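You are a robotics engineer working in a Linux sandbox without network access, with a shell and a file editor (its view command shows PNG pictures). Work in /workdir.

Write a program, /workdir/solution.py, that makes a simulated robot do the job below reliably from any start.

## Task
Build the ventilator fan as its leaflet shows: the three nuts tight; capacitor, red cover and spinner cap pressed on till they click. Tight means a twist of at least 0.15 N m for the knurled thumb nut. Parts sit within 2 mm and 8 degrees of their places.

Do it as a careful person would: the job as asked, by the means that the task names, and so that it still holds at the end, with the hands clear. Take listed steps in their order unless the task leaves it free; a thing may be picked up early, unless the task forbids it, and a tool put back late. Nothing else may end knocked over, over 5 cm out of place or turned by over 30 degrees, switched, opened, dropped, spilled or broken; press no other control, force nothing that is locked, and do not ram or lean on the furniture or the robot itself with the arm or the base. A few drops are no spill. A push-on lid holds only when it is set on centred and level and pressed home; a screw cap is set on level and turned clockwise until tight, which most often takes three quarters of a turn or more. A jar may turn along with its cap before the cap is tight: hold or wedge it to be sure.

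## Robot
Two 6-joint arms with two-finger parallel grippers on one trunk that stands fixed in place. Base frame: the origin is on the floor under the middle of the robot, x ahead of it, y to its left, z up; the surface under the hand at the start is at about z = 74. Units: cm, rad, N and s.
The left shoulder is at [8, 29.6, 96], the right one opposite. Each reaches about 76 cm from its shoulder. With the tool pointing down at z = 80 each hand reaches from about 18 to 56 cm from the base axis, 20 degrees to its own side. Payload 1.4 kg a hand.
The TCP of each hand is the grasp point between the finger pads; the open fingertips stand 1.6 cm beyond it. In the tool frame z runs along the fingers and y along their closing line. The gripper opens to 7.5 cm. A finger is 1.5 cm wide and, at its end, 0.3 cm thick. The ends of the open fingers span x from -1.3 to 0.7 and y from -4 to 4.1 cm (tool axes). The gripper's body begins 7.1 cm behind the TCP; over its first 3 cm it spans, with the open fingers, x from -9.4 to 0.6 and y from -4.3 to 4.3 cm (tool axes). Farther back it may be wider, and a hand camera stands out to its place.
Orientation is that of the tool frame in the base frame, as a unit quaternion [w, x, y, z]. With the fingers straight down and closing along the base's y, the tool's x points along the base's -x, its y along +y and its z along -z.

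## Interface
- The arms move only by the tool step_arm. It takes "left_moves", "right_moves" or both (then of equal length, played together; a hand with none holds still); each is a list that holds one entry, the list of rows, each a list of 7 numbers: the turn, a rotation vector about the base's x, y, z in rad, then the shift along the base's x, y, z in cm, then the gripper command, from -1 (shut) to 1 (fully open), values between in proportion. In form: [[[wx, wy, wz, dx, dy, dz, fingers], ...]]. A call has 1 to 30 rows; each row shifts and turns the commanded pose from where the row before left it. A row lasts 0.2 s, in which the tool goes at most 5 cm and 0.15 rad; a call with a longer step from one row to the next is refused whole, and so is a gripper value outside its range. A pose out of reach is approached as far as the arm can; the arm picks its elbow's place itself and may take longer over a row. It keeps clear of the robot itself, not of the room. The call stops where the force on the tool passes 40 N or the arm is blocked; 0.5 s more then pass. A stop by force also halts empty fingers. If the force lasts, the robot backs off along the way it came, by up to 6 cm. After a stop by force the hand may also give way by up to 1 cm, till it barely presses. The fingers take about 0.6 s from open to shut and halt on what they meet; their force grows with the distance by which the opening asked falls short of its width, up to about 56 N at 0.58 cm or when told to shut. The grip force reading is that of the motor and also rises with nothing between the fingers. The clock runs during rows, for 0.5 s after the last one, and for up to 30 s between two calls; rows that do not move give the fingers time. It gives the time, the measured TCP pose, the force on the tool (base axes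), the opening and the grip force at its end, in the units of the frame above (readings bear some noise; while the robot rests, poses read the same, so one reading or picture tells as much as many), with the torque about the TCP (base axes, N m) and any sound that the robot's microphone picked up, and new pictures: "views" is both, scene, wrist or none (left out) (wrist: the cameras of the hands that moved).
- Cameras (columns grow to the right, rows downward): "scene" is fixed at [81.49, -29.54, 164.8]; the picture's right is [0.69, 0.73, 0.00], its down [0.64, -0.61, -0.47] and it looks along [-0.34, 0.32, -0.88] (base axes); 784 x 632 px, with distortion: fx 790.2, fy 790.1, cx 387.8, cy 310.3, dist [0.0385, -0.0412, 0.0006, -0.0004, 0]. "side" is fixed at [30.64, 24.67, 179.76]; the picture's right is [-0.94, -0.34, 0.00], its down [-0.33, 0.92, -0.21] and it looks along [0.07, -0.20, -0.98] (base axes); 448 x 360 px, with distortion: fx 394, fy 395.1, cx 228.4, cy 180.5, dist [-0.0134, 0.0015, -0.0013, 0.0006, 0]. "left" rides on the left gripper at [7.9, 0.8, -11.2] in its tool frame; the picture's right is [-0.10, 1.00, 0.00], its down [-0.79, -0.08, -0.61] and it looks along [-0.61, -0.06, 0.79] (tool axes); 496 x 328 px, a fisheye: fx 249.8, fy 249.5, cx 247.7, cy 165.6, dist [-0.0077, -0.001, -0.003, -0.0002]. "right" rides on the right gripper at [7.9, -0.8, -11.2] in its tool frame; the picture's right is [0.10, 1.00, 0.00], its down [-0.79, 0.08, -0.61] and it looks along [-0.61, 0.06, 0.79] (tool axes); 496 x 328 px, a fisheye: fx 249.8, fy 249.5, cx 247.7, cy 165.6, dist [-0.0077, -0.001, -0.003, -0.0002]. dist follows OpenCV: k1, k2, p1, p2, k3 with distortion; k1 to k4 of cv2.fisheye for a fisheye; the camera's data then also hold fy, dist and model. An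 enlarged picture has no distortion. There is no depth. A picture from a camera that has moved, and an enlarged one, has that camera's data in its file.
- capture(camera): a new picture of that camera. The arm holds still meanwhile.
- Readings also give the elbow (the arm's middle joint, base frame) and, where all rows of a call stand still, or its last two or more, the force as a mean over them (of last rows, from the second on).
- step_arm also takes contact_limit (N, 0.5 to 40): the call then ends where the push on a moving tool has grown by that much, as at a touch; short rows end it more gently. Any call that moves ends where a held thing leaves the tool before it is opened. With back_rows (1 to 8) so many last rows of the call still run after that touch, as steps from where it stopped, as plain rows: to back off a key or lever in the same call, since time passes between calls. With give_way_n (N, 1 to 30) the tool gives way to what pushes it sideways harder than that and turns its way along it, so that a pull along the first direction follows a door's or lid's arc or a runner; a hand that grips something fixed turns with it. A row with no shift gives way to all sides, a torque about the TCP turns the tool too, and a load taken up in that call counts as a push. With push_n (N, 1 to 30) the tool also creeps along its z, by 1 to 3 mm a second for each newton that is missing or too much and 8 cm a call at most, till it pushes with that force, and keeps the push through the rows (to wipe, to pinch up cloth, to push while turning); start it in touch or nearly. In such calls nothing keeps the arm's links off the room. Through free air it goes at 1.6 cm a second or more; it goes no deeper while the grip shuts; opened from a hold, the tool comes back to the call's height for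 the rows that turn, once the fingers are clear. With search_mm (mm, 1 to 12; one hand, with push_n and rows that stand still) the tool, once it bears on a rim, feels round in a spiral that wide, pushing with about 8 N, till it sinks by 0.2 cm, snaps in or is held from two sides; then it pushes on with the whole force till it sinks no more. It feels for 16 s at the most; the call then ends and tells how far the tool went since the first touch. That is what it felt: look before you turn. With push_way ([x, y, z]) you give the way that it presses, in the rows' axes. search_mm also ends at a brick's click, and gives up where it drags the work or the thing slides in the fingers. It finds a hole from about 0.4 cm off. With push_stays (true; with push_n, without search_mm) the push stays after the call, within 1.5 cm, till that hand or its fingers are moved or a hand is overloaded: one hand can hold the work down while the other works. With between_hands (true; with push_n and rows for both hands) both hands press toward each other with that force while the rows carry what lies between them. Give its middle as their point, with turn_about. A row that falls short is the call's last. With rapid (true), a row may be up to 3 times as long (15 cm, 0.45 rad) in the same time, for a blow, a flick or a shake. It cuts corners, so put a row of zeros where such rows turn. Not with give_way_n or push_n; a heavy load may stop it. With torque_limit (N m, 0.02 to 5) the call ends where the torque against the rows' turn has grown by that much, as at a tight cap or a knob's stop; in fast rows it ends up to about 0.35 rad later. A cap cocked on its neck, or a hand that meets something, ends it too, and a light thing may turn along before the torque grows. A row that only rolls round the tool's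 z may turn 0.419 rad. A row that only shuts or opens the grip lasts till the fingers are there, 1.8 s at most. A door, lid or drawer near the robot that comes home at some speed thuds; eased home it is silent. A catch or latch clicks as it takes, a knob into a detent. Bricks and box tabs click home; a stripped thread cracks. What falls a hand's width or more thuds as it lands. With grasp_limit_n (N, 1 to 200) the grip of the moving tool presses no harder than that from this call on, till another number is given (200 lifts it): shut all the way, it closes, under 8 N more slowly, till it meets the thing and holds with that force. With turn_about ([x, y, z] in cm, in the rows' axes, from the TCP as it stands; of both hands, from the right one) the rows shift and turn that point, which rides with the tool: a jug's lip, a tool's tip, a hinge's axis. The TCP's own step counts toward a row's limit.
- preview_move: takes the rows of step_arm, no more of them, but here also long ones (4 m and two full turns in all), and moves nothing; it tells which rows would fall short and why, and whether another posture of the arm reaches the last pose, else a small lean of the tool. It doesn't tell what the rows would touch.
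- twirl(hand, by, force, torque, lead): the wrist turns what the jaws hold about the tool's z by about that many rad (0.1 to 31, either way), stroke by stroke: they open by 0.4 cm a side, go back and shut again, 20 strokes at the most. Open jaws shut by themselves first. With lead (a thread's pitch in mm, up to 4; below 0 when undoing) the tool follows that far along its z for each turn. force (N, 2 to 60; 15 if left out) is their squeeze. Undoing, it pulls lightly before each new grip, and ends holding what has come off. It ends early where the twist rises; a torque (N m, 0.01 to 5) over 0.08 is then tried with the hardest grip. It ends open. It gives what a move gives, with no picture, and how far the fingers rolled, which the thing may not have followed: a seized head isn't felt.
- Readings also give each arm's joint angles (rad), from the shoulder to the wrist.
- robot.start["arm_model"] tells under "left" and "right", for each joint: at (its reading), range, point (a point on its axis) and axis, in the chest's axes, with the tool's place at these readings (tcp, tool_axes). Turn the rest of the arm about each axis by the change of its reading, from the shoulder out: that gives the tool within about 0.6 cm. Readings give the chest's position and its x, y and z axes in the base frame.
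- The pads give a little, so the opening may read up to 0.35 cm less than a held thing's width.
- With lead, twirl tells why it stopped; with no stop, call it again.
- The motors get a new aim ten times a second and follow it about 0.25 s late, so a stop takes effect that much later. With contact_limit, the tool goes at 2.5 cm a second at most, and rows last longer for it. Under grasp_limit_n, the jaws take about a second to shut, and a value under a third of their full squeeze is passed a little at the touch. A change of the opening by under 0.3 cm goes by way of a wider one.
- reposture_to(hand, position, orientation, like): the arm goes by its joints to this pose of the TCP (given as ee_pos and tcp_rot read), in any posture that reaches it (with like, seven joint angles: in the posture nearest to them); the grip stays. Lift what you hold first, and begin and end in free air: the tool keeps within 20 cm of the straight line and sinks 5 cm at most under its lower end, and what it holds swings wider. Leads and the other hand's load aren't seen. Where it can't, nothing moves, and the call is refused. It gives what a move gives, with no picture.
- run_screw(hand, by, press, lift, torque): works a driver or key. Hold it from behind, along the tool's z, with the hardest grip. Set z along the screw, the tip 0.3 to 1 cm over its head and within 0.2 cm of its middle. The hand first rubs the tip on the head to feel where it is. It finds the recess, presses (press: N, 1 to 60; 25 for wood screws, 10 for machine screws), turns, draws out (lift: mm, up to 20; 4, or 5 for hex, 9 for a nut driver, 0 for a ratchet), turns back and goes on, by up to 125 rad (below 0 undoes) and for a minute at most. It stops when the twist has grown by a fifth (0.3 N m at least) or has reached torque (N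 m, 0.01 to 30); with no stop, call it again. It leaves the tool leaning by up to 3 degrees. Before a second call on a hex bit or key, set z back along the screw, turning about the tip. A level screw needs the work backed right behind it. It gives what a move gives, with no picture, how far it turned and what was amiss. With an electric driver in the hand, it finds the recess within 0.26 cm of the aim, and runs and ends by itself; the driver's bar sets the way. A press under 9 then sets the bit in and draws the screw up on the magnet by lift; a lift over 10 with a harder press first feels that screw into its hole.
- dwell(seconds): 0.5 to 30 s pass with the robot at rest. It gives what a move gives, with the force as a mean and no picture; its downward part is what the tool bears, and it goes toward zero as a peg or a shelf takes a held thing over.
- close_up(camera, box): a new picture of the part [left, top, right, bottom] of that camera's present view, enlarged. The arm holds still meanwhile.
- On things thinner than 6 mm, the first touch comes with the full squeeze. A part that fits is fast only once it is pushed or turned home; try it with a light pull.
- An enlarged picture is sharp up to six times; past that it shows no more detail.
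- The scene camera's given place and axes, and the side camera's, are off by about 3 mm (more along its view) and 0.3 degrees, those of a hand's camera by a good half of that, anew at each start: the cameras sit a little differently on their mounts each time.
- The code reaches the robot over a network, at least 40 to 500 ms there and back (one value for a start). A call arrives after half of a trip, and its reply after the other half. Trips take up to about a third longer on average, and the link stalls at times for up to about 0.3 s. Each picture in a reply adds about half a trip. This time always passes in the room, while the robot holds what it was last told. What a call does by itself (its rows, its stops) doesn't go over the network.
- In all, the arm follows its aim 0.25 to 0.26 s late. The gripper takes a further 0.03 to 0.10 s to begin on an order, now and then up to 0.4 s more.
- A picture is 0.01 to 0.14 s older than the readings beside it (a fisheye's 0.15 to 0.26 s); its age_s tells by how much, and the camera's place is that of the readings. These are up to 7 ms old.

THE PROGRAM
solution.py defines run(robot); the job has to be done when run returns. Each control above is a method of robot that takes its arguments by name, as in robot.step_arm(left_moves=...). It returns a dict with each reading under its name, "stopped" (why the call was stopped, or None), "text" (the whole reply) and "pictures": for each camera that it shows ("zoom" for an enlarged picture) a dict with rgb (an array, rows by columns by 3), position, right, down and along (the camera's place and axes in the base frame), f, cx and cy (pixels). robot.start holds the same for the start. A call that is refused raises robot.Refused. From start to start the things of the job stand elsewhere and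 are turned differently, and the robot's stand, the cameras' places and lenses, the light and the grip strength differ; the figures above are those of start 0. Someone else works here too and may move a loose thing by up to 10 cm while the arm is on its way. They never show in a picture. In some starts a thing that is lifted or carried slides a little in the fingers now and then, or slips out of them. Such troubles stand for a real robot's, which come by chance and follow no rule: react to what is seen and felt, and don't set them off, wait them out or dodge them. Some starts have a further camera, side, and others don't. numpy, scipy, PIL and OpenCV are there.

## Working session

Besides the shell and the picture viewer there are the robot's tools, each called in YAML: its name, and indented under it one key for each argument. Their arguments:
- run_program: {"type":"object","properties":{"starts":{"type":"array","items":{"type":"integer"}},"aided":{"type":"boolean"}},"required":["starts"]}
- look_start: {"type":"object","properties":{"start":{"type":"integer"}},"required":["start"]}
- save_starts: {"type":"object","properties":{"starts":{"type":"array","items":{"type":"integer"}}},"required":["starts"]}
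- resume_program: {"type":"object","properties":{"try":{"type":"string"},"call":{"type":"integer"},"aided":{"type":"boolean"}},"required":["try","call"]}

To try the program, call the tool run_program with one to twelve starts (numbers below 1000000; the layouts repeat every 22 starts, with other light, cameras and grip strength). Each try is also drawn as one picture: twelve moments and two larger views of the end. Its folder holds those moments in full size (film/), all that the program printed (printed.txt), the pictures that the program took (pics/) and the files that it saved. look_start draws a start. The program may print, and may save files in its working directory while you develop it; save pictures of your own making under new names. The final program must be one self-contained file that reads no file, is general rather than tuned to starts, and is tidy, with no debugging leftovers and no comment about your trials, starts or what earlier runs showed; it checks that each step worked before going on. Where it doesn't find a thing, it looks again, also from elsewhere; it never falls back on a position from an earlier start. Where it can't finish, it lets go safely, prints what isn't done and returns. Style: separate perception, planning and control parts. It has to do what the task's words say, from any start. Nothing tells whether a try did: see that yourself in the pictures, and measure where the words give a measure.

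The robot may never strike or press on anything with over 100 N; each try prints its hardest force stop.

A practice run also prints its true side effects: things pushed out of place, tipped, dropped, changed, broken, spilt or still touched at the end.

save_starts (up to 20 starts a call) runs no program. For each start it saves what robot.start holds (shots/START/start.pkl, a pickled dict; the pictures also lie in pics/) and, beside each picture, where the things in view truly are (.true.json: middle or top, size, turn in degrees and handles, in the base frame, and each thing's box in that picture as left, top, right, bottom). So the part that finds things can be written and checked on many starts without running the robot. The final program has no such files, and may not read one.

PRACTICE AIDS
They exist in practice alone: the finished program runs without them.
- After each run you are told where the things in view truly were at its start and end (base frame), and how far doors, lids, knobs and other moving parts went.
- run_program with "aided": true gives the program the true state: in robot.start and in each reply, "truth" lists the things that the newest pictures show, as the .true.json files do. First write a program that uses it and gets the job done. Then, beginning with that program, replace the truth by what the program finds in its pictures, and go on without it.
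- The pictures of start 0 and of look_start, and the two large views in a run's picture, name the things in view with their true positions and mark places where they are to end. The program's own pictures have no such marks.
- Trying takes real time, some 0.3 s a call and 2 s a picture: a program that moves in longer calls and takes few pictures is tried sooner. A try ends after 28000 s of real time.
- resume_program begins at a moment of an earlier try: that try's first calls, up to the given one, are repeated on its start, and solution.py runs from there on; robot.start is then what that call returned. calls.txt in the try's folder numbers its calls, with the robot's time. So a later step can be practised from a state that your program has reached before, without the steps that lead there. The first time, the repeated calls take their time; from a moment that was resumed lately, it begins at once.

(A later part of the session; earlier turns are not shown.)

```bash
cd /workdir && cat src/j_job.py | tail -n +421
```

```text
    def turn_nut(self, angle, gently):
        """Grips the nut and turns it clockwise. It tells whether that took a tight nut's twist."""
        arm, start = self.arm, self.arm.tool
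        sinking = PITCH * angle / (2 * np.pi) + 0.4 * (self.turns < 1)
        end = turned(self.tool_at(self.nut_height - sinking), -angle * EZ, self.seat()[:3, 3])
        arm.asked = 0
        stopped = arm.glide(end, spin=0.6 if gently else 1.4, wait=1, rest=1, torque_limit=TIGHT, rapid=not gently)
        twist = arm.reading("wrist_torque")[2]
        self.turns += (wrap(yaw_of(start @ inverse(arm.tool)) - 2) + 2) / (2 * np.pi)
        if stopped:
            arm.send([np.r_[SAG * EZ, 0, 0, 0]])
        return bool(stopped) or twist > TIGHT + 0.04

    def reach_nut(self):
        """Brings the hand that can make the longer strokes to the nut. It gives the angle of a stroke."""
        hold, things = pose(DOWN, (FINGERTIP + 0.5) * EZ), self.room.without(self.thing)
        strokes = {arm: nut_stroke(self.room, arm, self.step, hold, things) for arm in self.bench.arms}
        arm = self.arm = max(strokes, key=lambda arm: strokes[arm][1] + 0.4 * (arm is self.arm))
        start, angle = strokes[arm]
        if start is None:
            raise Setback("no room to turn the nut")
        self.place, arm.hold, arm.asked = inverse(self.room.frame.at) @ start, hold, NUT_OPENING
        self.bench.travel(arm, self.tool_at(3))
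        self.bench.look_at_frame(arm)
        arm.close_in(self.tool_at(self.nut_height))
        return angle

    def screw_on(self):
        """Turns the nut down its stud stroke by stroke till it is tight. It tells whether the nut is there at all."""
        angle, stalls = self.reach_nut(), 0
        for stroke in range(90):
            self.thing.at = self.seat(self.nut_height)
            gently = self.nut_height < 0.06 or stalls > 0
            if stroke:
                self.regrip_nut(stroke % 3 == 1 or gently)
            stalls = stalls + 1 if self.turn_nut(min(angle, 2.0) if gently else angle, gently) else 0
            there = abs(self.arm.opening - 2.1) < 0.25
            if not there or stalls == 2 or self.turns > 11:
                break
        tool = self.arm.tool
        self.arm.set_fingers(NUT_OPENING)
        self.bench.withdraw(self.arm, tool, self.thing)
        if there and stalls < 2:
            raise Setback("the nut does not get tight")
        return there

    def finish(self):
        """Makes the part fast and leaves it. It tells whether the part is seen or felt in its place."""
        if self.arm.load:
            self.bench.let_go(self.arm)
        elif self.step.kind is not NUT:
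            self.bench.travel(self.arm, self.tool_at(self.step.gates[0] + 3))
        return self.screw_on() if self.step.kind is NUT else self.secure()


# ======================================================================================
# Control: the job
# ======================================================================================

class Job(Bench):
    def __init__(self, robot):
        super().__init__(robot)
        self.steps, self.setback = leaflet(), None

    def prepare(self):
        """Finds all things."""
        if {FRAME, BOARD} & set(self.room.missing()):
            self.survey()
        self.sweep([FRAME])
        if {FRAME, BOARD} & set(self.room.missing()):
            raise Setback("the frame or the board is not to be seen")
        for arm in self.arms:
            self.calibrate(arm)
        self.sweep(KIT)

    def site_frame(self):
        """Stands the frame where both arms work well, after clearing that place."""
        self.clear_doubts(KIT)
        if (site := choose_site(self.room, self.arms)) is None or site is self.room.frame.at:
            return
        for thing in in_the_way(self.room, site):
            if not (errand := removal(self.room, self.arms, thing, [Thing(FRAME, site)])):
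                raise Setback(f"no way to move the {thing.kind.name} aside")
            self.shift(errand)
        if not (errand := first_feasible([Siting(self.room, arm, site) for arm in self.arms])):
            raise Setback("no way to move the frame")
        self.shift(errand)

    def fetch(self, step):
        """Gets a part into a hand in a way that suits its place, and gives that errand."""
        for _ in range(9):
            self.clear_doubts([step.kind])
            if not (errand := next_errand(self.room, self.arms, step)):
                for thing in self.room.loose(step.kind):
                    self.reconsider(thing)
                errand = roundabout_errand(self.room, self.arms, step)
            if isinstance(errand, Fitting):
                self.take(errand)
                return errand
            if errand:
                self.shift(errand)
            elif step.kind in self.room.missing():
                self.find(step.kind)
            else:
                raise Setback(f"no way to take the {step.kind.name}")
        raise Setback(f"the {step.kind.name} does not come to lie well")

    def bring(self, step):
        """Fetches a part and sets it in. One that slips out right over its place may have fallen into it."""
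        errand = self.fetch(step)
        arm, fitter = errand.arm, Fitter(self, errand.arm, step, errand.thing)
        try:
            fitter.set_in(errand)
        except Setback:
            if not (arm.lost_load and fitter.arrived):
                raise
            arm.load, arm.asked, fitter.aside = None, arm.grip.opening, np.zeros(3)
            arm.back_to(fitter.tool_at(step.gates[0] + 3))
        self.room.frame.fitted.append(errand.thing)
        step.fitter = fitter

    def fit(self, step):
        if not step.fitter:
            self.bring(step)
        if not step.fitter.finish():
            thing = step.fitter.thing
            self.room.things.remove(thing)
            count = len(self.room.of_kind(step.kind))
            self.survey()
            if len(self.room.of_kind(step.kind)) > count or step.kind is NUT or not step.fitter.entered:
                self.room.frame.fitted.remove(thing)
                step.fitter = None
                raise Setback(f"the {step.kind.name} is not in its place")
            self.room.things.append(thing)
        step.done = True

    def find_frame(self, lost):
        frames = self.room.of_kind(FRAME)
        if frames and frames[0].fitted:
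            if lost:
                if (at := frame_in_scene(self.scene(), frames[0], 5)) is not None:
                    frames[0].move_to(at)
                    frames[0].error = 0.8
        elif not frames or lost or frames[0].doubtful and frames[0].misses:
            self.room.things = self.room.without(*frames)
            self.survey()
            self.sweep([FRAME])
            if FRAME in self.room.missing():
                raise Setback("the frame is not to be seen")

    def recover(self, setback):
        """Gets the hands clear and empty again, and makes sure of the frame."""
        for arm in self.arms:
            if arm.lost_load:
                self.room.things.remove(arm.load)
                self.room.last_missed, arm.load = arm.tool[:3, 3], None
            if arm.tool[2, 3] < TABLE + 15 and (q := raised(arm, arm.tool, TABLE + 16)) is not None:
                arm.back_to(arm.calibration.tool(q))
            if arm.load and arm.load.kind in (FRAME, ROTOR):
                self.put_down(arm, None)
            elif arm.load:
                self.put_down(arm, Errand(self.room, arm, arm.load).destination())
        self.find_frame(isinstance(setback, FrameLost))

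    def attempt(self, work, *arguments, tries=6):
        """Does a piece of work, and after a setback does it again. It tells whether it got done."""
        for _ in range(tries):
            try:
                if self.setback:
                    self.recover(self.setback)
                self.setback = None
                work(*arguments)
                return True
            except Setback as setback:
                print(f"Setback: {setback}.")
                self.setback = setback
        return False

    def build(self):
        if self.attempt(self.prepare):
            self.attempt(self.site_frame)
            for step in self.steps:
                if not self.attempt(self.fit, step, tries=10):
                    break
        self.attempt(self.park, *self.arms)
        return [step.kind.name for step in self.steps if not step.done]


def run(robot):
    undone = Job(robot).build()
    print("Not done: " + ", ".join(undone) + "." if undone else "The fan is built.")
```

```bash
cd /workdir && head -380 src/h_planning.py
```

```text
# ======================================================================================
# Planning: the room, and clearances in it
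# ======================================================================================

class Room:
    """The things on the table, the bounds of the table itself, and finds that proved false."""

    def __init__(self):
        self.things, self.ruled_out, self.last_missed = [], [], np.array([70, 10, TABLE])
        self.near, self.left = 18.5, 40.0

    @property
    def frame(self):
        return self.of_kind(FRAME)[0]

    def of_kind(self, kind):
        return [thing for thing in self.things if thing.kind is kind]

    def loose(self, kind=None):
        fixed = [part for thing in self.things for part in thing.fitted]
        return [thing for thing in self.without(*fixed)
                if thing.kind not in (BOARD, LEAFLET, FRAME) and kind in (None, thing.kind)]

    def missing(self):
        return [kind for kind in dict.fromkeys(KIT) for _ in range(KIT.count(kind) - len(self.of_kind(kind)))]

    def without(self, *things):
        return [thing for thing in self.things if thing not in things]

    def cleared_of(self, *things):
        """The room as it would be without some things."""
        room = copy.copy(self)
        room.things = self.without(*things)
        return room

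    def around(self, thing):
        """The things that stand in the same column as a thing."""
        return [other for other in self.without(thing) if norm((other.middle - thing.middle)[:2]) < 1]

    def is_ruled_out(self, thing):
        return any(other.kind is thing.kind and norm(other.middle - thing.middle) < 2 for other in self.ruled_out)

    def holds(self, points, margin=0.0):
        """Whether points lie over the part of the table where things may be."""
        low, high = np.array([[self.near + 2, -49], [82, self.left + 0.3]])
        return ((points[..., :2] > low - margin) & (points[..., :2] < high + margin)).all(-1)

    def support(self, place):
        """The height of the table, the board or the frame's plate under a place."""
        for thing in self.of_kind(BOARD) + self.of_kind(FRAME):
            slab = thing.solids[0]
            if (np.abs(carry(inverse(thing.at), [*place[:2], TABLE])[:2]) < slab.half[:2]).all():
                return TABLE + slab.middle[2] + slab.half[2]
        return TABLE

    def levels(self, place, within):
        return {self.support(place + within * shift) for shift in pixel_grid([-1, -1], [1, 1], 3) @ [EX, EY]}

    def bounds_clearance(self, points):
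        """How far some points stay from the wall, and from the table and the robot's stand."""
        x, y, z = points.T
        return (self.left - y).min(), min((z - TABLE).min(), np.maximum(x - self.near, z - TABLE - 14).min())


def clearance(body, corners, things):
    """How far a body with these corners stays from some things; exact up to about 2 cm."""
    low, high = corners.min(0) - 2, corners.max(0) + 2
    least, clouds = 2.0, []
    for thing in things:
        size = thing.kind.radius + thing.kind.height / 2
        if (thing.middle + size > low).all() and (thing.middle - size < high).all():
            cloud = carry(thing.at, thing.kind.cloud)
            clouds.append(cloud[((cloud > low) & (cloud < high)).all(1)])
            if thing.kind.radius > 2.5:
                least = min(least, thing.distance(corners).min())
    if clouds and len(points := np.vstack(clouds)):
        least = min(least, body.distance(points).min())
    return least


def hand_clearance(room, tool, opening, things):
    """The hand's least distances from the things, from the wall and from the table."""
    hand = Body(finger_solids(round(10 * opening)) + PALM + CAMERA_MOUNT, tool)
    corners = hand.outline()
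    return clearance(hand, corners, things), *room.bounds_clearance(corners)


def load_clearance(room, kind, at, things):
    corners = carry(at, kind.outline)
    return min(clearance(Body(kind.solids, at), corners, things), *room.bounds_clearance(corners))


def footprint_distance(thing, points):
    planes = ConvexHull(thing.outline()[:, :2]).equations
    return (points[:, :2] @ planes[:, :2].T + planes[:, 2]).max(1)


def backed_off(tool, distance):
    return shifted(tool, -distance * tool[:3, 2])


def awkwardness(arm, tools):
    """A cost for how near its limits an arm comes at some poses; None if one is out of reach."""
    worst = 0.0
    for tool in tools:
        q = arm.calibration.readings(tool)
        if q is None:
            return None
        worst = max(worst, 0.25 * abs(q[5]) + 0.4 * abs(q[4] - np.pi / 2) + 2 * max(0, 0.7 - q[2])
                    + 4 * max(0, 0.1 - limit_margin(q)))
    return worst


def crowding(room, tools, opening, things, least=0.05):
    """A cost for how near the hand comes to things at some poses; None if it meets one."""
    worst = 0.0
    for tool in tools:
        from_things, from_wall, from_table = hand_clearance(room, tool, opening, things)
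        if from_things < least or min(from_wall, from_table) < 0.05:
            return None
        worst = max(worst, 3 * (0.7 - from_things), 2.5 * (1.4 - from_wall))
    return worst


def cheapest(options, *stages):
    """A good option and its cost. Each stage adds a cost, or None to reject; later ones run only as needed."""
    queue = [(0.0, k, 0, 0.0, option) for k, option in enumerate(options)]
    while queue:
        _, k, done, cost, option = heapq.heappop(queue)
        if done == len(stages):
            return option, cost
        if (extra := stages[done](option)) is not None:
            heapq.heappush(queue, (cost + extra - 0.5 * done, k, done + 1, cost + extra, option))
    return None, np.inf


def widest_opening(room, tool, width, things):
    """How far the fingers can open from a width, there and on their way out."""
    for spare in (1.6, 1.2, 0.8):
        opening = min(width + spare, WIDEST)
        if all(hand_clearance(room, backed_off(tool, back), opening, things)[0] > 0.2 for back in (0, 1.5)):
            return opening
    return min(width + 0.5, WIDEST)


def way_up(room, thing):
    """How far a thing must rise till it is off any peg or holder."""
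    return next((rise for rise in (1.3, 2.2) if load_clearance(
        room, thing.kind, shifted(thing.at, (rise - 0.7) * EZ), room.without(thing)) > 0.1), 3.0)


def way_out(room, tool, thing, way=None):
    """How far the hand must back off, against its fingers or another way, till they are past a thing."""
    way = tool[:3, 2] if way is None else way
    for distance in np.arange(2.0, 12, 0.5):
        if hand_clearance(room, shifted(tool, -distance * way), 0, [thing])[0] > 1.2:
            return distance
    return 12.0


def hidden_share(eye, thing, things):
    """How much of a thing the others hide from an eye."""
    sights = thing.middle + 0.8 * (thing.outline() - thing.middle)[::1 + len(thing.kind.outline) // 20] - eye
    near = [other for other in things if norm(other.middle - eye) < 20 + other.kind.radius]
    return np.mean(np.any([other.cast(eye, unit(sights))[0] < norm(sights) for other in near], 0))


# ======================================================================================
# Planning: grips
# ======================================================================================

LEANS = degrees(-35, 55)


class Grip:
    """A way to hold a thing: hold is the tool's pose in the thing's frame at the pose start.

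    The hand comes in along way, from the distance back. Before that it looks from higher by lift.
    Where the fingers meet the thing askew, they may shut farther than its width by slack.
    """

    def __init__(self, start, hold, width, cost, slack=0.0):
        self.start, self.hold, self.width, self.cost, self.slack = start, hold, width, cost, slack
        self.tool, self.opening = start @ hold, WIDEST
        self.way, self.back, self.lift = self.tool[:3, 2], 0.0, 0.0

    def before(self, distance):
        return shifted(self.tool, -distance * self.way)

    @property
    def lookout(self):
        return shifted(self.before(self.back), self.lift * EZ)


def closing_lines(at, width):
    """The level lines along which the fingers can close on a band, in its thing's frame, and the widths."""
    up = at[2, :3]
    if not np.isscalar(width):
        return [(sign * line, w) for line, w in zip((EX, EY), width) for sign in (1, -1) if abs(line @ up) < 0.35]
    if abs(up[2]) > 0.98:
        return [(rot([0, 0, angle])[:, 1], width) for angle in degrees(0, 350, 10)]
    return [(sign * unit(np.cross(EZ, up)), width) for sign in (1, -1)]


def reaching(room, thing, at, turn, point, depth, width):
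    """The hold whose fingertips go so far past a point of a thing, or as far as the ground lets them.

    Slanting fingers end in a corner, which has to come at least level with the point.
    """
    axes = at[:3, :3] @ turn
    sine, roll, cosine = np.abs(axes[2])
    floor = min(thing.outline()[:, 2].min(), room.support(thing.middle))
    beyond = min(depth, (carry(at, point)[2] - floor - 0.12 - 0.6 * sine - (width / 2 + 1) * roll) / cosine)
    ahead = (axes[:, 2] * [1, 1, 0]) @ at[:3, :3] * (max(0, 0.75 * sine - beyond) + 0.2)
    return pose(turn, point + ahead - turn[:, 2] * (FINGERTIP - beyond))


def band_grips(room, thing, leans):
    """Grips round a thing's axis. Their lean is the tilt that the tool has when the thing is upright."""
    starts = [thing.at] + [thing.end_for_end()] * thing.kind.two_ended
    for at, (band, low, high) in itertools.product(starts, thing.kind.bands):
        for (line, width), lean in itertools.product(closing_lines(at, band), leans):
            turn = tool_turn(np.arctan2(-line[0], line[1]), lean)
            slant = angle_between(at[:3, :3] @ turn[:, 2], -EZ)
            depth = np.clip((high - low) / 2, 0.25, 0.9)
            lowest = min(low + depth * max(0, np.cos(lean)) + 0.58 * abs(np.sin(lean)), high - 0.15)
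            heights = [lowest] + [high - 0.45] * int(lean < -0.3 and high - lowest > 0.7)
            for height in heights if slant < 0.99 else []:
                hold = reaching(room, thing, at, turn, EZ * height, depth, width)
                yield Grip(at, hold, width, (abs(lean) + slant) / 2)


def plain_grips(room, thing):
    """Grips across a thing's thickest part, however it lies.

    On a round side the fingers need not close level, and on a box not quite square to its sides.
    """
    kind, axes = thing.kind, thing.at[:3, :3]
    lying, box, point = abs(axes[2, 2]) < 0.25, kind in (FUSE, COVER), EZ * kind.patch[2]
    rolls = degrees(-30, 30, 10) if lying and not kind.period else [0.0]
    lines = [(line, roll) for line, _ in closing_lines(thing.at, kind.bands[0][0]) for roll in rolls]
    if abs(axes[2, 2]) < 0.1 and kind.height < 5.5:
        lines, point = lines + [(EZ, 0.0), (-EZ, 0.0)], kind.middle
    for (square, roll), skew, tilt in itertools.product(lines, degrees(-30, 30, 10) if box else [0.0], LEANS):
        line = rot(skew * axes[2]) @ square
        width, (x, y, _) = np.ptp(kind.outline @ line), axes @ line
        turn = rot(roll * EZ) @ axes.T @ tool_turn(np.arctan2(-x, y), tilt)
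        hold = reaching(room, thing, thing.at, turn, point, 0.7, width)
        if width < WIDEST - 0.6 and (carry(hold, FINGERTIP * EZ) - point) @ turn[:, 2] > 0.15 * abs(roll):
            slack = width - np.ptp(kind.outline @ square)
            yield Grip(thing.at, hold, width, abs(tilt) + 2 * abs(roll) + 4 * abs(skew), slack)


def reach_cost(arm, near, spare, grip):
    """A cost for reaching a grip with some cm to spare; near is a tool pose to keep close to."""
    outward = unit((grip.tool[:3, 3] - arm.linkage.base) * [1, 1, 0])
    tools = [shifted(grip.tool, way * outward) for way in {spare, -spare}]
    cost = awkwardness(arm, [*tools, shifted(grip.tool, 1.5 * EZ), grip.before(4)])
    change = 0 if near is None or cost is None else 2 * norm(offset_between(near, grip.tool)[3:])
    return None if cost is None else cost + grip.cost + change


def entry_cost(room, thing, grip):
    """A cost for getting the fingers round a thing. It chooses how far they open for that."""
    if hand_clearance(room, grip.tool, grip.width + 0.4, [thing])[0] < 0:
        return None
    way_in = [grip.before(distance) for distance in (0, 1.5, 3)]
    for spare, extra in ((1.6, 0.0), (1.0, 0.4), (0.6, 1.0)):
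        grip.opening = min(grip.width + spare, WIDEST)
        cost = crowding(room, way_in, grip.opening, room.without(thing), 0.08 + 0.1 * min(thing.misses, 2))
        if cost is not None:
            return cost + extra
    return None


def lookout_cost(room, arm, thing, grip):
    """A cost for seeing a thing before the fingers go in. It chooses where the hand waits for that."""
    grip.back = way_out(room, grip.tool, thing, grip.way) + (thing.rival is not None)
    low = TABLE + 5 - (grip.before(grip.back) @ arm.calibration.lens())[2, 3]
    for lift in np.arange(np.clip(low, 0, 2.5), 5.1, 1.25):
        grip.lift = lift
        hidden = hidden_share((grip.lookout @ arm.calibration.lens())[:3, 3], thing, room.without(thing))
        if hidden < 0.25:
            break
    cost = crowding(room, [grip.before(grip.back), grip.lookout], grip.opening, room.without(thing), 0.3)
    if cost is None or hidden > 0.6 or arm.calibration.readings(grip.lookout) is None:
        return None
    return cost + 0.3 * grip.lift + 2 * max(0, hidden - 0.25)


def best_grip(room, arm, thing, grips, onward=lambda grip: 0.0, near=None):
    """The best grip with which an arm can lift a thing, and its cost. Each miss asks for wider margins."""
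    if norm((thing.middle - arm.linkage.base)[:2]) > 74:
        return None, np.inf
    return cheapest(grips, partial(reach_cost, arm, near, 0.4 * min(thing.misses, 3)), partial(entry_cost, room, thing),
                    partial(lookout_cost, room, arm, thing), onward)


# ======================================================================================
# Planning: errands, in each of which an arm brings a thing elsewhere
# ======================================================================================

SITE = np.array([33.0, 0.0])
NUT_OPENING = 3.4


def best_release(room, arm, hold, width, places, rise, things, onward=lambda at: 0.0):
    """The best of some (cost, pose) pairs for a held thing that comes from so far above, and its cost."""
    def tools(at):
        return [shifted(at @ hold, EZ * height) for height in (0, rise, rise / 2)]

    def reach(place):
        cost = awkwardness(arm, tools(place[1])[:2] + [shifted(place[1] @ hold, -0.7 * EZ)])
        return None if cost is None else cost + place[0]

    def room_for(place):
        way_back = [backed_off(place[1] @ hold, back) for back in (2.5, 5, 7.5) if (place[1] @ hold)[2, 2] > -0.99]
        return crowding(room, tools(place[1]) + way_back, width + 0.6, things)

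    best, cost = cheapest(places, reach, room_for, lambda place: onward(place[1]))
    return best and best[1], cost


def turns_of(at, period):
    return [at @ upright(0, 0, 0, angle) for angle in np.arange(0, 2 * np.pi - 0.01, period or np.radians(10))]


def free_spots(room, arm, thing, takers, keep_clear):
    """Some (cost, place) pairs on the table that have room round them and suit an arm and one of the takers."""
    x, y = np.meshgrid(np.arange(room.near + 6, 50, 1.5), np.arange(-44, room.left - 7, 1.5))
    spots = np.stack([x.ravel(), y.ravel()], 1)
    size = max(thing.kind.radius, thing.kind.height / 2)
    gaps = np.min([footprint_distance(other, spots) for other in [*room.without(thing), *keep_clear]], 0) - size
    reach = np.min([norm(spots - taker.linkage.base[:2]) for taker in takers], 0)
    gaps[reach > 46] = 0
    costs = (0.4 * np.maximum(5.5 - gaps, 0) + 0.25 * np.maximum(np.abs(reach - 35) - 5, 0)
             + 0.1 * np.maximum(norm(spots - arm.linkage.base[:2]) - 42, 0)
             + 0.015 * norm(spots - thing.middle[:2]) + 0.15 * np.maximum(29 - spots[:, 0], 0))
    chosen = []
    for k in np.argsort(costs):
        if gaps[k] > 1.2 and len(chosen) < 7 and all(norm(spots[k] - spot) > 5 for _, spot in chosen):
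            chosen.append((costs[k], spots[k]))
    return chosen


def resting_places(kind, turn, spots):
    """The (cost, pose) pairs for a thing with some turn, and any turn about the vertical, at these spots."""
    at = pose(turn, -(turn @ kind.middle) * [1, 1, 0] - EZ * (kind.outline @ turn[2]).min())
    return [(cost, upright(*spot, TABLE, yaw) @ at) for cost, spot in spots for yaw in degrees(0, 345, 15)]


class Errand:
    """Takes a thing to a free spot and stands it upright there, for one of the takers to go on with.

    sequel makes the errand that has to be possible from there.
    """

    rise = 1.5

    def __init__(self, room, arm, thing, takers=(), keep_clear=(), sequel=None):
        self.room, self.arm, self.thing = room, arm, thing
        self.takers, self.keep_clear, self.sequel = takers or [arm], keep_clear, sequel
        self.grip, self.cost, self.prospects = None, np.inf, {}

    def grips(self):
        return band_grips(self.room, self.thing, LEANS)

    def spots(self):
        return free_spots(self.room, self.arm, self.thing, self.takers, self.keep_clear)

    def places(self, hold):
        return resting_places(self.thing.kind, np.eye(3), self.spots)

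    def onward(self, at):
        """A cost for going on from a pose; None if the sequel is not possible from there with some margin."""
        if not self.sequel:
            return 0.0
        left, room = Thing(self.thing.kind, at), self.room.cleared_of(self.thing)
        left.misses = 2
```

```bash
cd /workdir && tail -n +381 src/h_planning.py
```

```text
        yaw = yaw_of(at) % left.kind.period if left.kind.period and abs(at[2, 2]) > 0.9 else 0
        key = tuple(np.r_[left.middle[:2], 4 * at[:2, 2], 4 * yaw].round())
        if key not in self.prospects:
            self.prospects[key] = min(self.sequel(room, arm, left).plan().cost for arm in self.takers) - left.misses
        return 0.3 * self.prospects[key] if np.isfinite(self.prospects[key]) else None

    def release(self, hold, width, drop=0.0, onward=None):
        """The best pose in which to let the thing go, and its cost.

        That is over its place by drop or, where the fingertips reach past its underside, by as much as they need.
        """
        tips = hold @ np.array([(x, y * (width / 2 + 0.55), FINGERTIP, 1) for x in (-0.55, 0.6) for y in (-1, 1)]).T
        places = [(cost, at, max(drop, TABLE + 0.08 - (at[2] @ tips).min())) for cost, at in self.places(hold)]
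        places = [(cost + 4 * gap, shifted(at, gap * EZ)) for cost, at, gap in places if gap < 0.7]
        return best_release(self.room, self.arm, hold, width, places, self.rise, self.room.without(self.thing),
                            onward or self.onward)

    def destination(self):
        """Where to let the thing go, as it truly lies in the fingers; None if there is no such pose."""
        places = (self.release(self.arm.hold, self.arm.grip.width, drop, onward)[0]
                  for onward in (self.onward, lambda at: 0.0) for drop in (0, 0.15, 0.3, 0.5))
        return next((place for place in places if place is not None), None)

    def sort_of(self, hold):
        """What the release depends on."""
        return tuple(hold[2].round(1))

    def plan(self, near=None):
        costs = {}

        def release_cost(grip):
            key = grip.width, self.sort_of(grip.hold)
            if key not in costs:
                costs[key] = self.release(grip.hold, grip.width)[1]
            return costs[key] if np.isfinite(costs[key]) else None

        self.grip, self.cost = best_grip(self.room, self.arm, self.thing, self.grips(), release_cost, near)
        self.cost += self.thing.misses
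        return self


class Moving(Errand):
    """Takes a thing to a free spot and leaves it lying as it does."""

    def grips(self):
        return plain_grips(self.room, self.thing)

    def places(self, hold):
        return resting_places(self.thing.kind, self.thing.at[:3, :3], self.spots)

    def sort_of(self, hold):
        return tuple((self.thing.at @ hold)[2].round(1))


class Tipping(Moving):
    """Takes a thing that stands on its head to a free spot and lays it on its side."""

    def grips(self):
        return (grip for grip in super().grips() if grip.slack < 0.01)

    def places(self, hold):
        upended = rot(swing(self.thing.at[:3, 2], -EZ)) @ self.thing.at[:3, :3]
        return [place for sign in (1, -1)
                for place in resting_places(self.thing.kind, upended @ rot(sign * np.pi / 2 * hold[:3, 1]), self.spots)]


class Raking(Errand):
    """Drags a low thing a few cm with the fingertips, to where the fingers can get round it."""

    LENGTH = 4.5

    def grips(self):
        """The fingers come down behind the thing, as a fork or shut; far out they lie on their side."""
        thing, width = self.thing, 2 * min(self.thing.kind.radius, self.thing.kind.height)
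        ground, corners = self.room.support(thing.middle), thing.outline() - thing.middle
        shapes = [(tilt, 0.0, opening) for tilt in degrees(0, 50, 10) for opening in (0.5 * width, 0.0)]
        shapes += [(tilt, roll, 0.0) for tilt in degrees(54, 70, 4) for roll in degrees(-90, 90, 30) if abs(roll) > 0.1]
        for (tilt, roll, opening), heading in itertools.product(shapes, degrees(0, 350, 10)):
            turn = tool_turn(heading, tilt) @ rot(roll * EZ)
            tips = np.array([(x, y, FINGERTIP) for x in (-0.55, 0.6) for y in (-0.22, 0.22)]) @ turn.T
            low = tips[tips[:, 2] < tips[:, 2].min() + 0.05].mean(0) if tilt else turn @ [0.6, 0, FINGERTIP]
            for skew in (0.0, 0.35, -0.35):
                way = -rot((heading + skew) * EZ)[:, 0]
                tip = np.r_[(thing.middle - way * (0.6 - (corners @ way).min()))[:2], ground + 0.15]
                grip = Grip(np.eye(4), pose(turn, tip - low), 0.0, tilt + abs(skew) + 0.7 * (opening == 0))
                grip.opening, grip.way, grip.stroke = opening, -EZ, self.LENGTH * way
                yield grip

    def run_up_cost(self, grip):
        """A cost for how much farther back the fingers must come down to clear the thing."""
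        for distance in np.arange(0, 2.5, 0.3):
            tool = shifted(grip.tool, -distance * unit(grip.stroke))
            if hand_clearance(self.room, tool, grip.opening, [self.thing])[0] > 0.3:
                grip.tool, grip.end = tool, shifted(grip.tool, grip.stroke - 0.5 * distance * unit(grip.stroke))
                return distance
        return None

    def stroke_cost(self, grip):
        room, thing, others = self.room, self.thing, self.room.without(self.thing)
        gaps = [load_clearance(room, thing.kind, shifted(thing.at, part * grip.stroke + 0.35 * EZ), others)
                for part in (0, 0.33, 0.67, 1)]
        blocked = min(gaps) < min(gaps[0], 0.1) - 0.1 or gaps[-1] < 0.1
        if blocked or room.support(thing.middle + 1.2 * grip.stroke) != room.support(thing.middle):
            return None
        tools = [shifted(tool, rise * EZ) for tool in (grip.tool, (grip.tool + grip.end) / 2, grip.end) for rise in (0, 2)]
        return None if awkwardness(self.arm, tools) is None else crowding(room, tools, grip.opening, others)

    def outlook(self, grip):
        """A cost for taking the thing after a stroke or, if that is still not possible, for its distance."""
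        key = tuple(grip.stroke.round(1))
        if key not in self.prospects:
            left, room = Thing(self.thing.kind, shifted(self.thing.at, grip.stroke)), self.room.cleared_of(self.thing)
            self.prospects[key] = min(min(best_grip(room, arm, left, plain_grips(room, left))[1],
                                          0.15 * norm(left.middle - arm.linkage.base)) for arm in self.takers)
        return self.prospects[key]

    def plan(self, near=None):
        low = self.thing.outline()[:, 2].max() < self.room.support(self.thing.middle) + 2.9
        self.grip, self.cost = cheapest(self.grips() if low else [], partial(reach_cost, self.arm, near, 0),
                                        self.run_up_cost, self.stroke_cost,
                                        partial(lookout_cost, self.room, self.arm, self.thing), self.outlook)
        return self


class Fitting(Errand):
    """Takes a part to its place on the frame."""

    def __init__(self, room, arm, thing, step):
        super().__init__(room, arm, thing)
        self.step, self.rise = step, step.gates[0] + 2.4

    def grips(self):
        return band_grips(self.room, self.thing, self.step.leans)

    def places(self, hold):
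        return [(2 * short, shifted(at, short * EZ)) for short in np.arange(0, self.step.short + 0.01, 0.125)
                for at in turns_of(self.room.frame.at @ self.step.place, self.step.period)]

    def sort_of(self, hold):
        return super().sort_of(hold), round(10 * (yaw_of(hold @ pose(DOWN)) % self.step.period)) if self.step.period else 0


class Siting(Errand):
    """Takes the frame to where both arms work well."""

    def __init__(self, room, arm, site):
        super().__init__(room, arm, room.frame)
        self.site = site

    def places(self, hold):
        return [(10 * abs(yaw), self.site @ upright(0, 0, 0, yaw)) for yaw in (0, 0.06, -0.06)]

    def sort_of(self, hold):
        return tuple(hold[:3].round(2).ravel())


def site_cost(at):
    """The frame stands best in the middle, with no stud between the shaft and the robot."""
    x, y = np.abs(at[:2, 3] - SITE)
    stud, holder = carry(at, [[*stud, 0] for stud in STUDS])[:, 0].min(), carry(at, [*HOLDER, 0])[0]
    return 0.1 * x * x + 0.06 * y * y + 0.8 * max(0, 30.5 - stud) + 0.6 * max(0, 27.5 - holder)


def in_the_way(room, site):
    """The things that lie where the frame is to stand."""
    plate = Thing(FRAME, site)
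    return [thing for thing in room.without(room.frame)
            if footprint_distance(plate, carry(thing.at, thing.kind.cloud)).min() < 1.0]


def choose_site(room, arms):
    """A pose for the frame to which an arm can bring it, with as little as can be to clear away."""
    frame = room.frame
    sites = [upright(*SITE + shift, TABLE, yaw) for shift in pixel_grid([-2, -8], [6, 8], 5)
             for yaw in yaw_of(frame.at) + degrees(-80, 80, 20)]

    def clearing(site):
        things = in_the_way(room, site)
        cost = sum(7 if thing.kind is ROTOR else 2.5 for thing in things)
        return cost if all(thing in room.loose() for thing in things) else None

    def carrying(site):
        if site is frame.at:
            return 0.0
        cost = min(Siting(room.cleared_of(*in_the_way(room, site)), arm, site).plan().cost for arm in arms)
        return 1 + 0.3 * cost if np.isfinite(cost) else None

    return cheapest([frame.at, *sites], site_cost, clearing, carrying)[0]


def first_feasible(*groups):
    """The cheapest errand of the first group that has one which can be done."""
    for errands in groups:
        best = min((errand.plan() for errand in errands), key=lambda errand: errand.cost, default=None)
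        if best and best.grip:
            return best
    return None


def removal(room, arms, thing, keep_clear):
    """An errand that takes a thing out of the way."""
    return first_feasible([Errand(room, arm, thing, arms, keep_clear) for arm in arms],
                          [Moving(room, arm, thing, arms, keep_clear) for arm in arms])


def ways_on(room, arm, thing, step, takers):
    """The errands that bring a thing nearer to its place, the most direct one first."""
    fitting = partial(Fitting, step=step)
    standing = [] if thing.kind is ROTOR else [Errand(room, arm, thing, takers, sequel=fitting)]
    if thing.tilt > 2.3 and not thing.kind.two_ended:
        others = [Tipping(room, arm, thing, takers), Moving(room, arm, thing, takers, sequel=Tipping)]
    elif abs(thing.at[2, 2]) < 0.25:
        others = [Moving(room, arm, thing, takers, sequel=Errand if standing else fitting)]
    else:
        others = []
    return [fitting(room, arm, thing), *standing, *others]


def next_errand(room, arms, step):
    """The errand that fits a part for a step, or else one that brings it to lie better."""
    if not (things := room.loose(step.kind)):
        return None
    hold = pose(DOWN, EZ * (step.kind.bands[0][2] + FINGERTIP - 0.4))
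    takers = [arm for arm in arms if Fitting(room, arm, things[0], step).release(hold, 2.0)[0] is not None] or arms
    ways = [ways_on(room, arm, thing, step, takers) for arm in arms for thing in things]
    return first_feasible(*([way[k] for way in ways if k < len(way)] for k in range(4)))


def raking_errand(room, arms, step):
    return first_feasible([Raking(room, arm, thing, arms) for arm in arms for thing in room.loose(step.kind)])


def roundabout_errand(room, arms, step):
    """For a part that cannot be taken: an errand that drags it, or removes a neighbour that is in the way."""
    things = room.loose(step.kind)
    gaps = {other: min(norm(other.middle - thing.middle) for thing in things) - other.kind.radius
            for other in room.loose() if things and other not in things}
    for planner in (next_errand, raking_errand):
        if errand := planner(room, arms, step):
            return errand
        obstacles = sorted((other for other in gaps if gaps[other] < 16), key=gaps.get)[:5]
        if not planner(room.cleared_of(*obstacles), arms, step):
            continue
        for other in obstacles[::-1]:
            rest = [obstacle for obstacle in obstacles if obstacle is not other]
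            if rest and planner(room.cleared_of(*rest), arms, step):
                obstacles = rest
        for other in obstacles:
            if errand := removal(room, arms, other, [Thing(PROPELLER, pose(None, other.middle))]):
                return errand
    return None


def nut_stroke(room, arm, step, hold, things):
    """A nut's pose at the start of the longest clockwise stroke that the hand can make, and the stroke's angle."""
    places = turns_of(room.frame.at @ step.place, 0)[::-1]
    free = [awkwardness(arm, [at @ hold, shifted(at @ hold, 3.5 * EZ)]) is not None
            and crowding(room, [at @ hold], NUT_OPENING, things) is not None
            and crowding(room, [at @ hold], NUT_OPENING, room.of_kind(ROTOR), 0.4) is not None for at in places]
    runs = [len(list(itertools.takewhile(bool, free[k:] + free[:k]))) - 1 for k in range(len(free))]
    first, count = int(np.argmax(runs)), min(max(runs), 17)
    if count < 4:
        return None, 0.0
    return places[(first + (max(runs) - count) // 2) % len(places)], count * 2 * np.pi / len(places)


# ======================================================================================
# Planning: viewpoints and routes
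# ======================================================================================

def viewpoint(room, arm, point, distance, swerve=0.0, tilt=0.1):
    """A pose of the tool, high over all things, from which its camera sees a point; None if there is none."""
    way = (point - arm.linkage.base) * [1, 1, 0]
    turn = tool_turn(np.arctan2(way[1], way[0]) + swerve, tilt)
    best = pose(turn, point - turn @ (arm.calibration.lens()[:3, 3] + distance * np.array([-0.35, 0, 0.94])))
    for pull, height in itertools.product(sorted(range(-8, 30, 2), key=abs), (87, 92)):
        tool = shifted(best, EZ * max(0, height - best[2, 3]) - pull * unit(way))
        if arm.calibration.readings(tool, 0.08) is not None and min(hand_clearance(room, tool, WIDEST, room.things)) > 1.9:
            return tool
    return None


def folded(swivel):
    return np.array([swivel, -0.45, 1.9, 1.5, np.pi / 2, 0])


def out_of_view(linkage, eye):
    """The folded posture in which an arm hides least of the table from the scene camera's eye."""
    rays = unit(pixel_grid([22, -42], [72, 42], 24) @ [EX, EY] + TABLE * EZ - eye)

    def hidden(q):
        tool, joints = linkage.chain(q)
        limbs = strung(np.vstack([joints, tool[:3, 3]]), 3) - eye
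        return (norm(np.cross(limbs[:, None], rays)).min(0) < 7).mean()

    swivels = [0.0, 0.5] if linkage.sign > 0 else [0.5, 0.0, -0.6, -1.2]
    return min(map(folded, swivels), key=hidden)


def raised(arm, tool, height):
    """Joint readings for the tool lifted to a height, and drawn in as far as that takes."""
    tool = shifted(tool, EZ * max(0, height - tool[2, 3]))
    inward = unit((arm.linkage.base - tool[:3, 3]) * [1, 1, 0])
    for pull in sorted(range(-12, 25), key=abs):
        q = arm.calibration.readings(shifted(tool, inward * pull))
        if q is not None:
            return q
    return None


def route(room, arm, goal):
    """Joint readings along the lowest way to the goal's on which the hand and its load stay clear."""
    things = room.without(arm.load)

    def gap(q):
        tool = arm.calibration.tool(q)
        least = min(hand_clearance(room, tool, arm.opening, things))
        if arm.load:
            least = min(least, load_clearance(room, arm.load.kind, tool @ inverse(arm.hold), things))
        return least

    ends = [(arm.linkage.tool(q)[:3, 3], gap(q)) for q in (arm.q, goal)]
    best, best_shortfall = [arm.q, goal], np.inf
    for height in (0, 80, 84, 88, 92, 96, 100):
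        start, end = arm.tool, arm.calibration.tool(goal)
        off_wall = [shifted(tool, min(0, room.left - 12 - tool[1, 3]) * EY) for tool in (start, end)]
        vias = [raised(arm, tool, height) for tool in (start, *off_wall, end) if height]
        path = [arm.q] + [q for q in vias if q is not None] + [goal]
        shortfall = 0.0
        for q in strung(np.array(path), 0.04):
            place = arm.linkage.tool(q)[:3, 3]
            wanted = min(1.8, *(free - 0.15 + 0.3 * norm((place - point)[:2]) for point, free in ends))
            shortfall = max(shortfall, wanted - gap(q))
            if shortfall >= best_shortfall:
                break
        if shortfall < best_shortfall:
            best, best_shortfall = path, shortfall
        if shortfall <= 0:
            break
    return best
```

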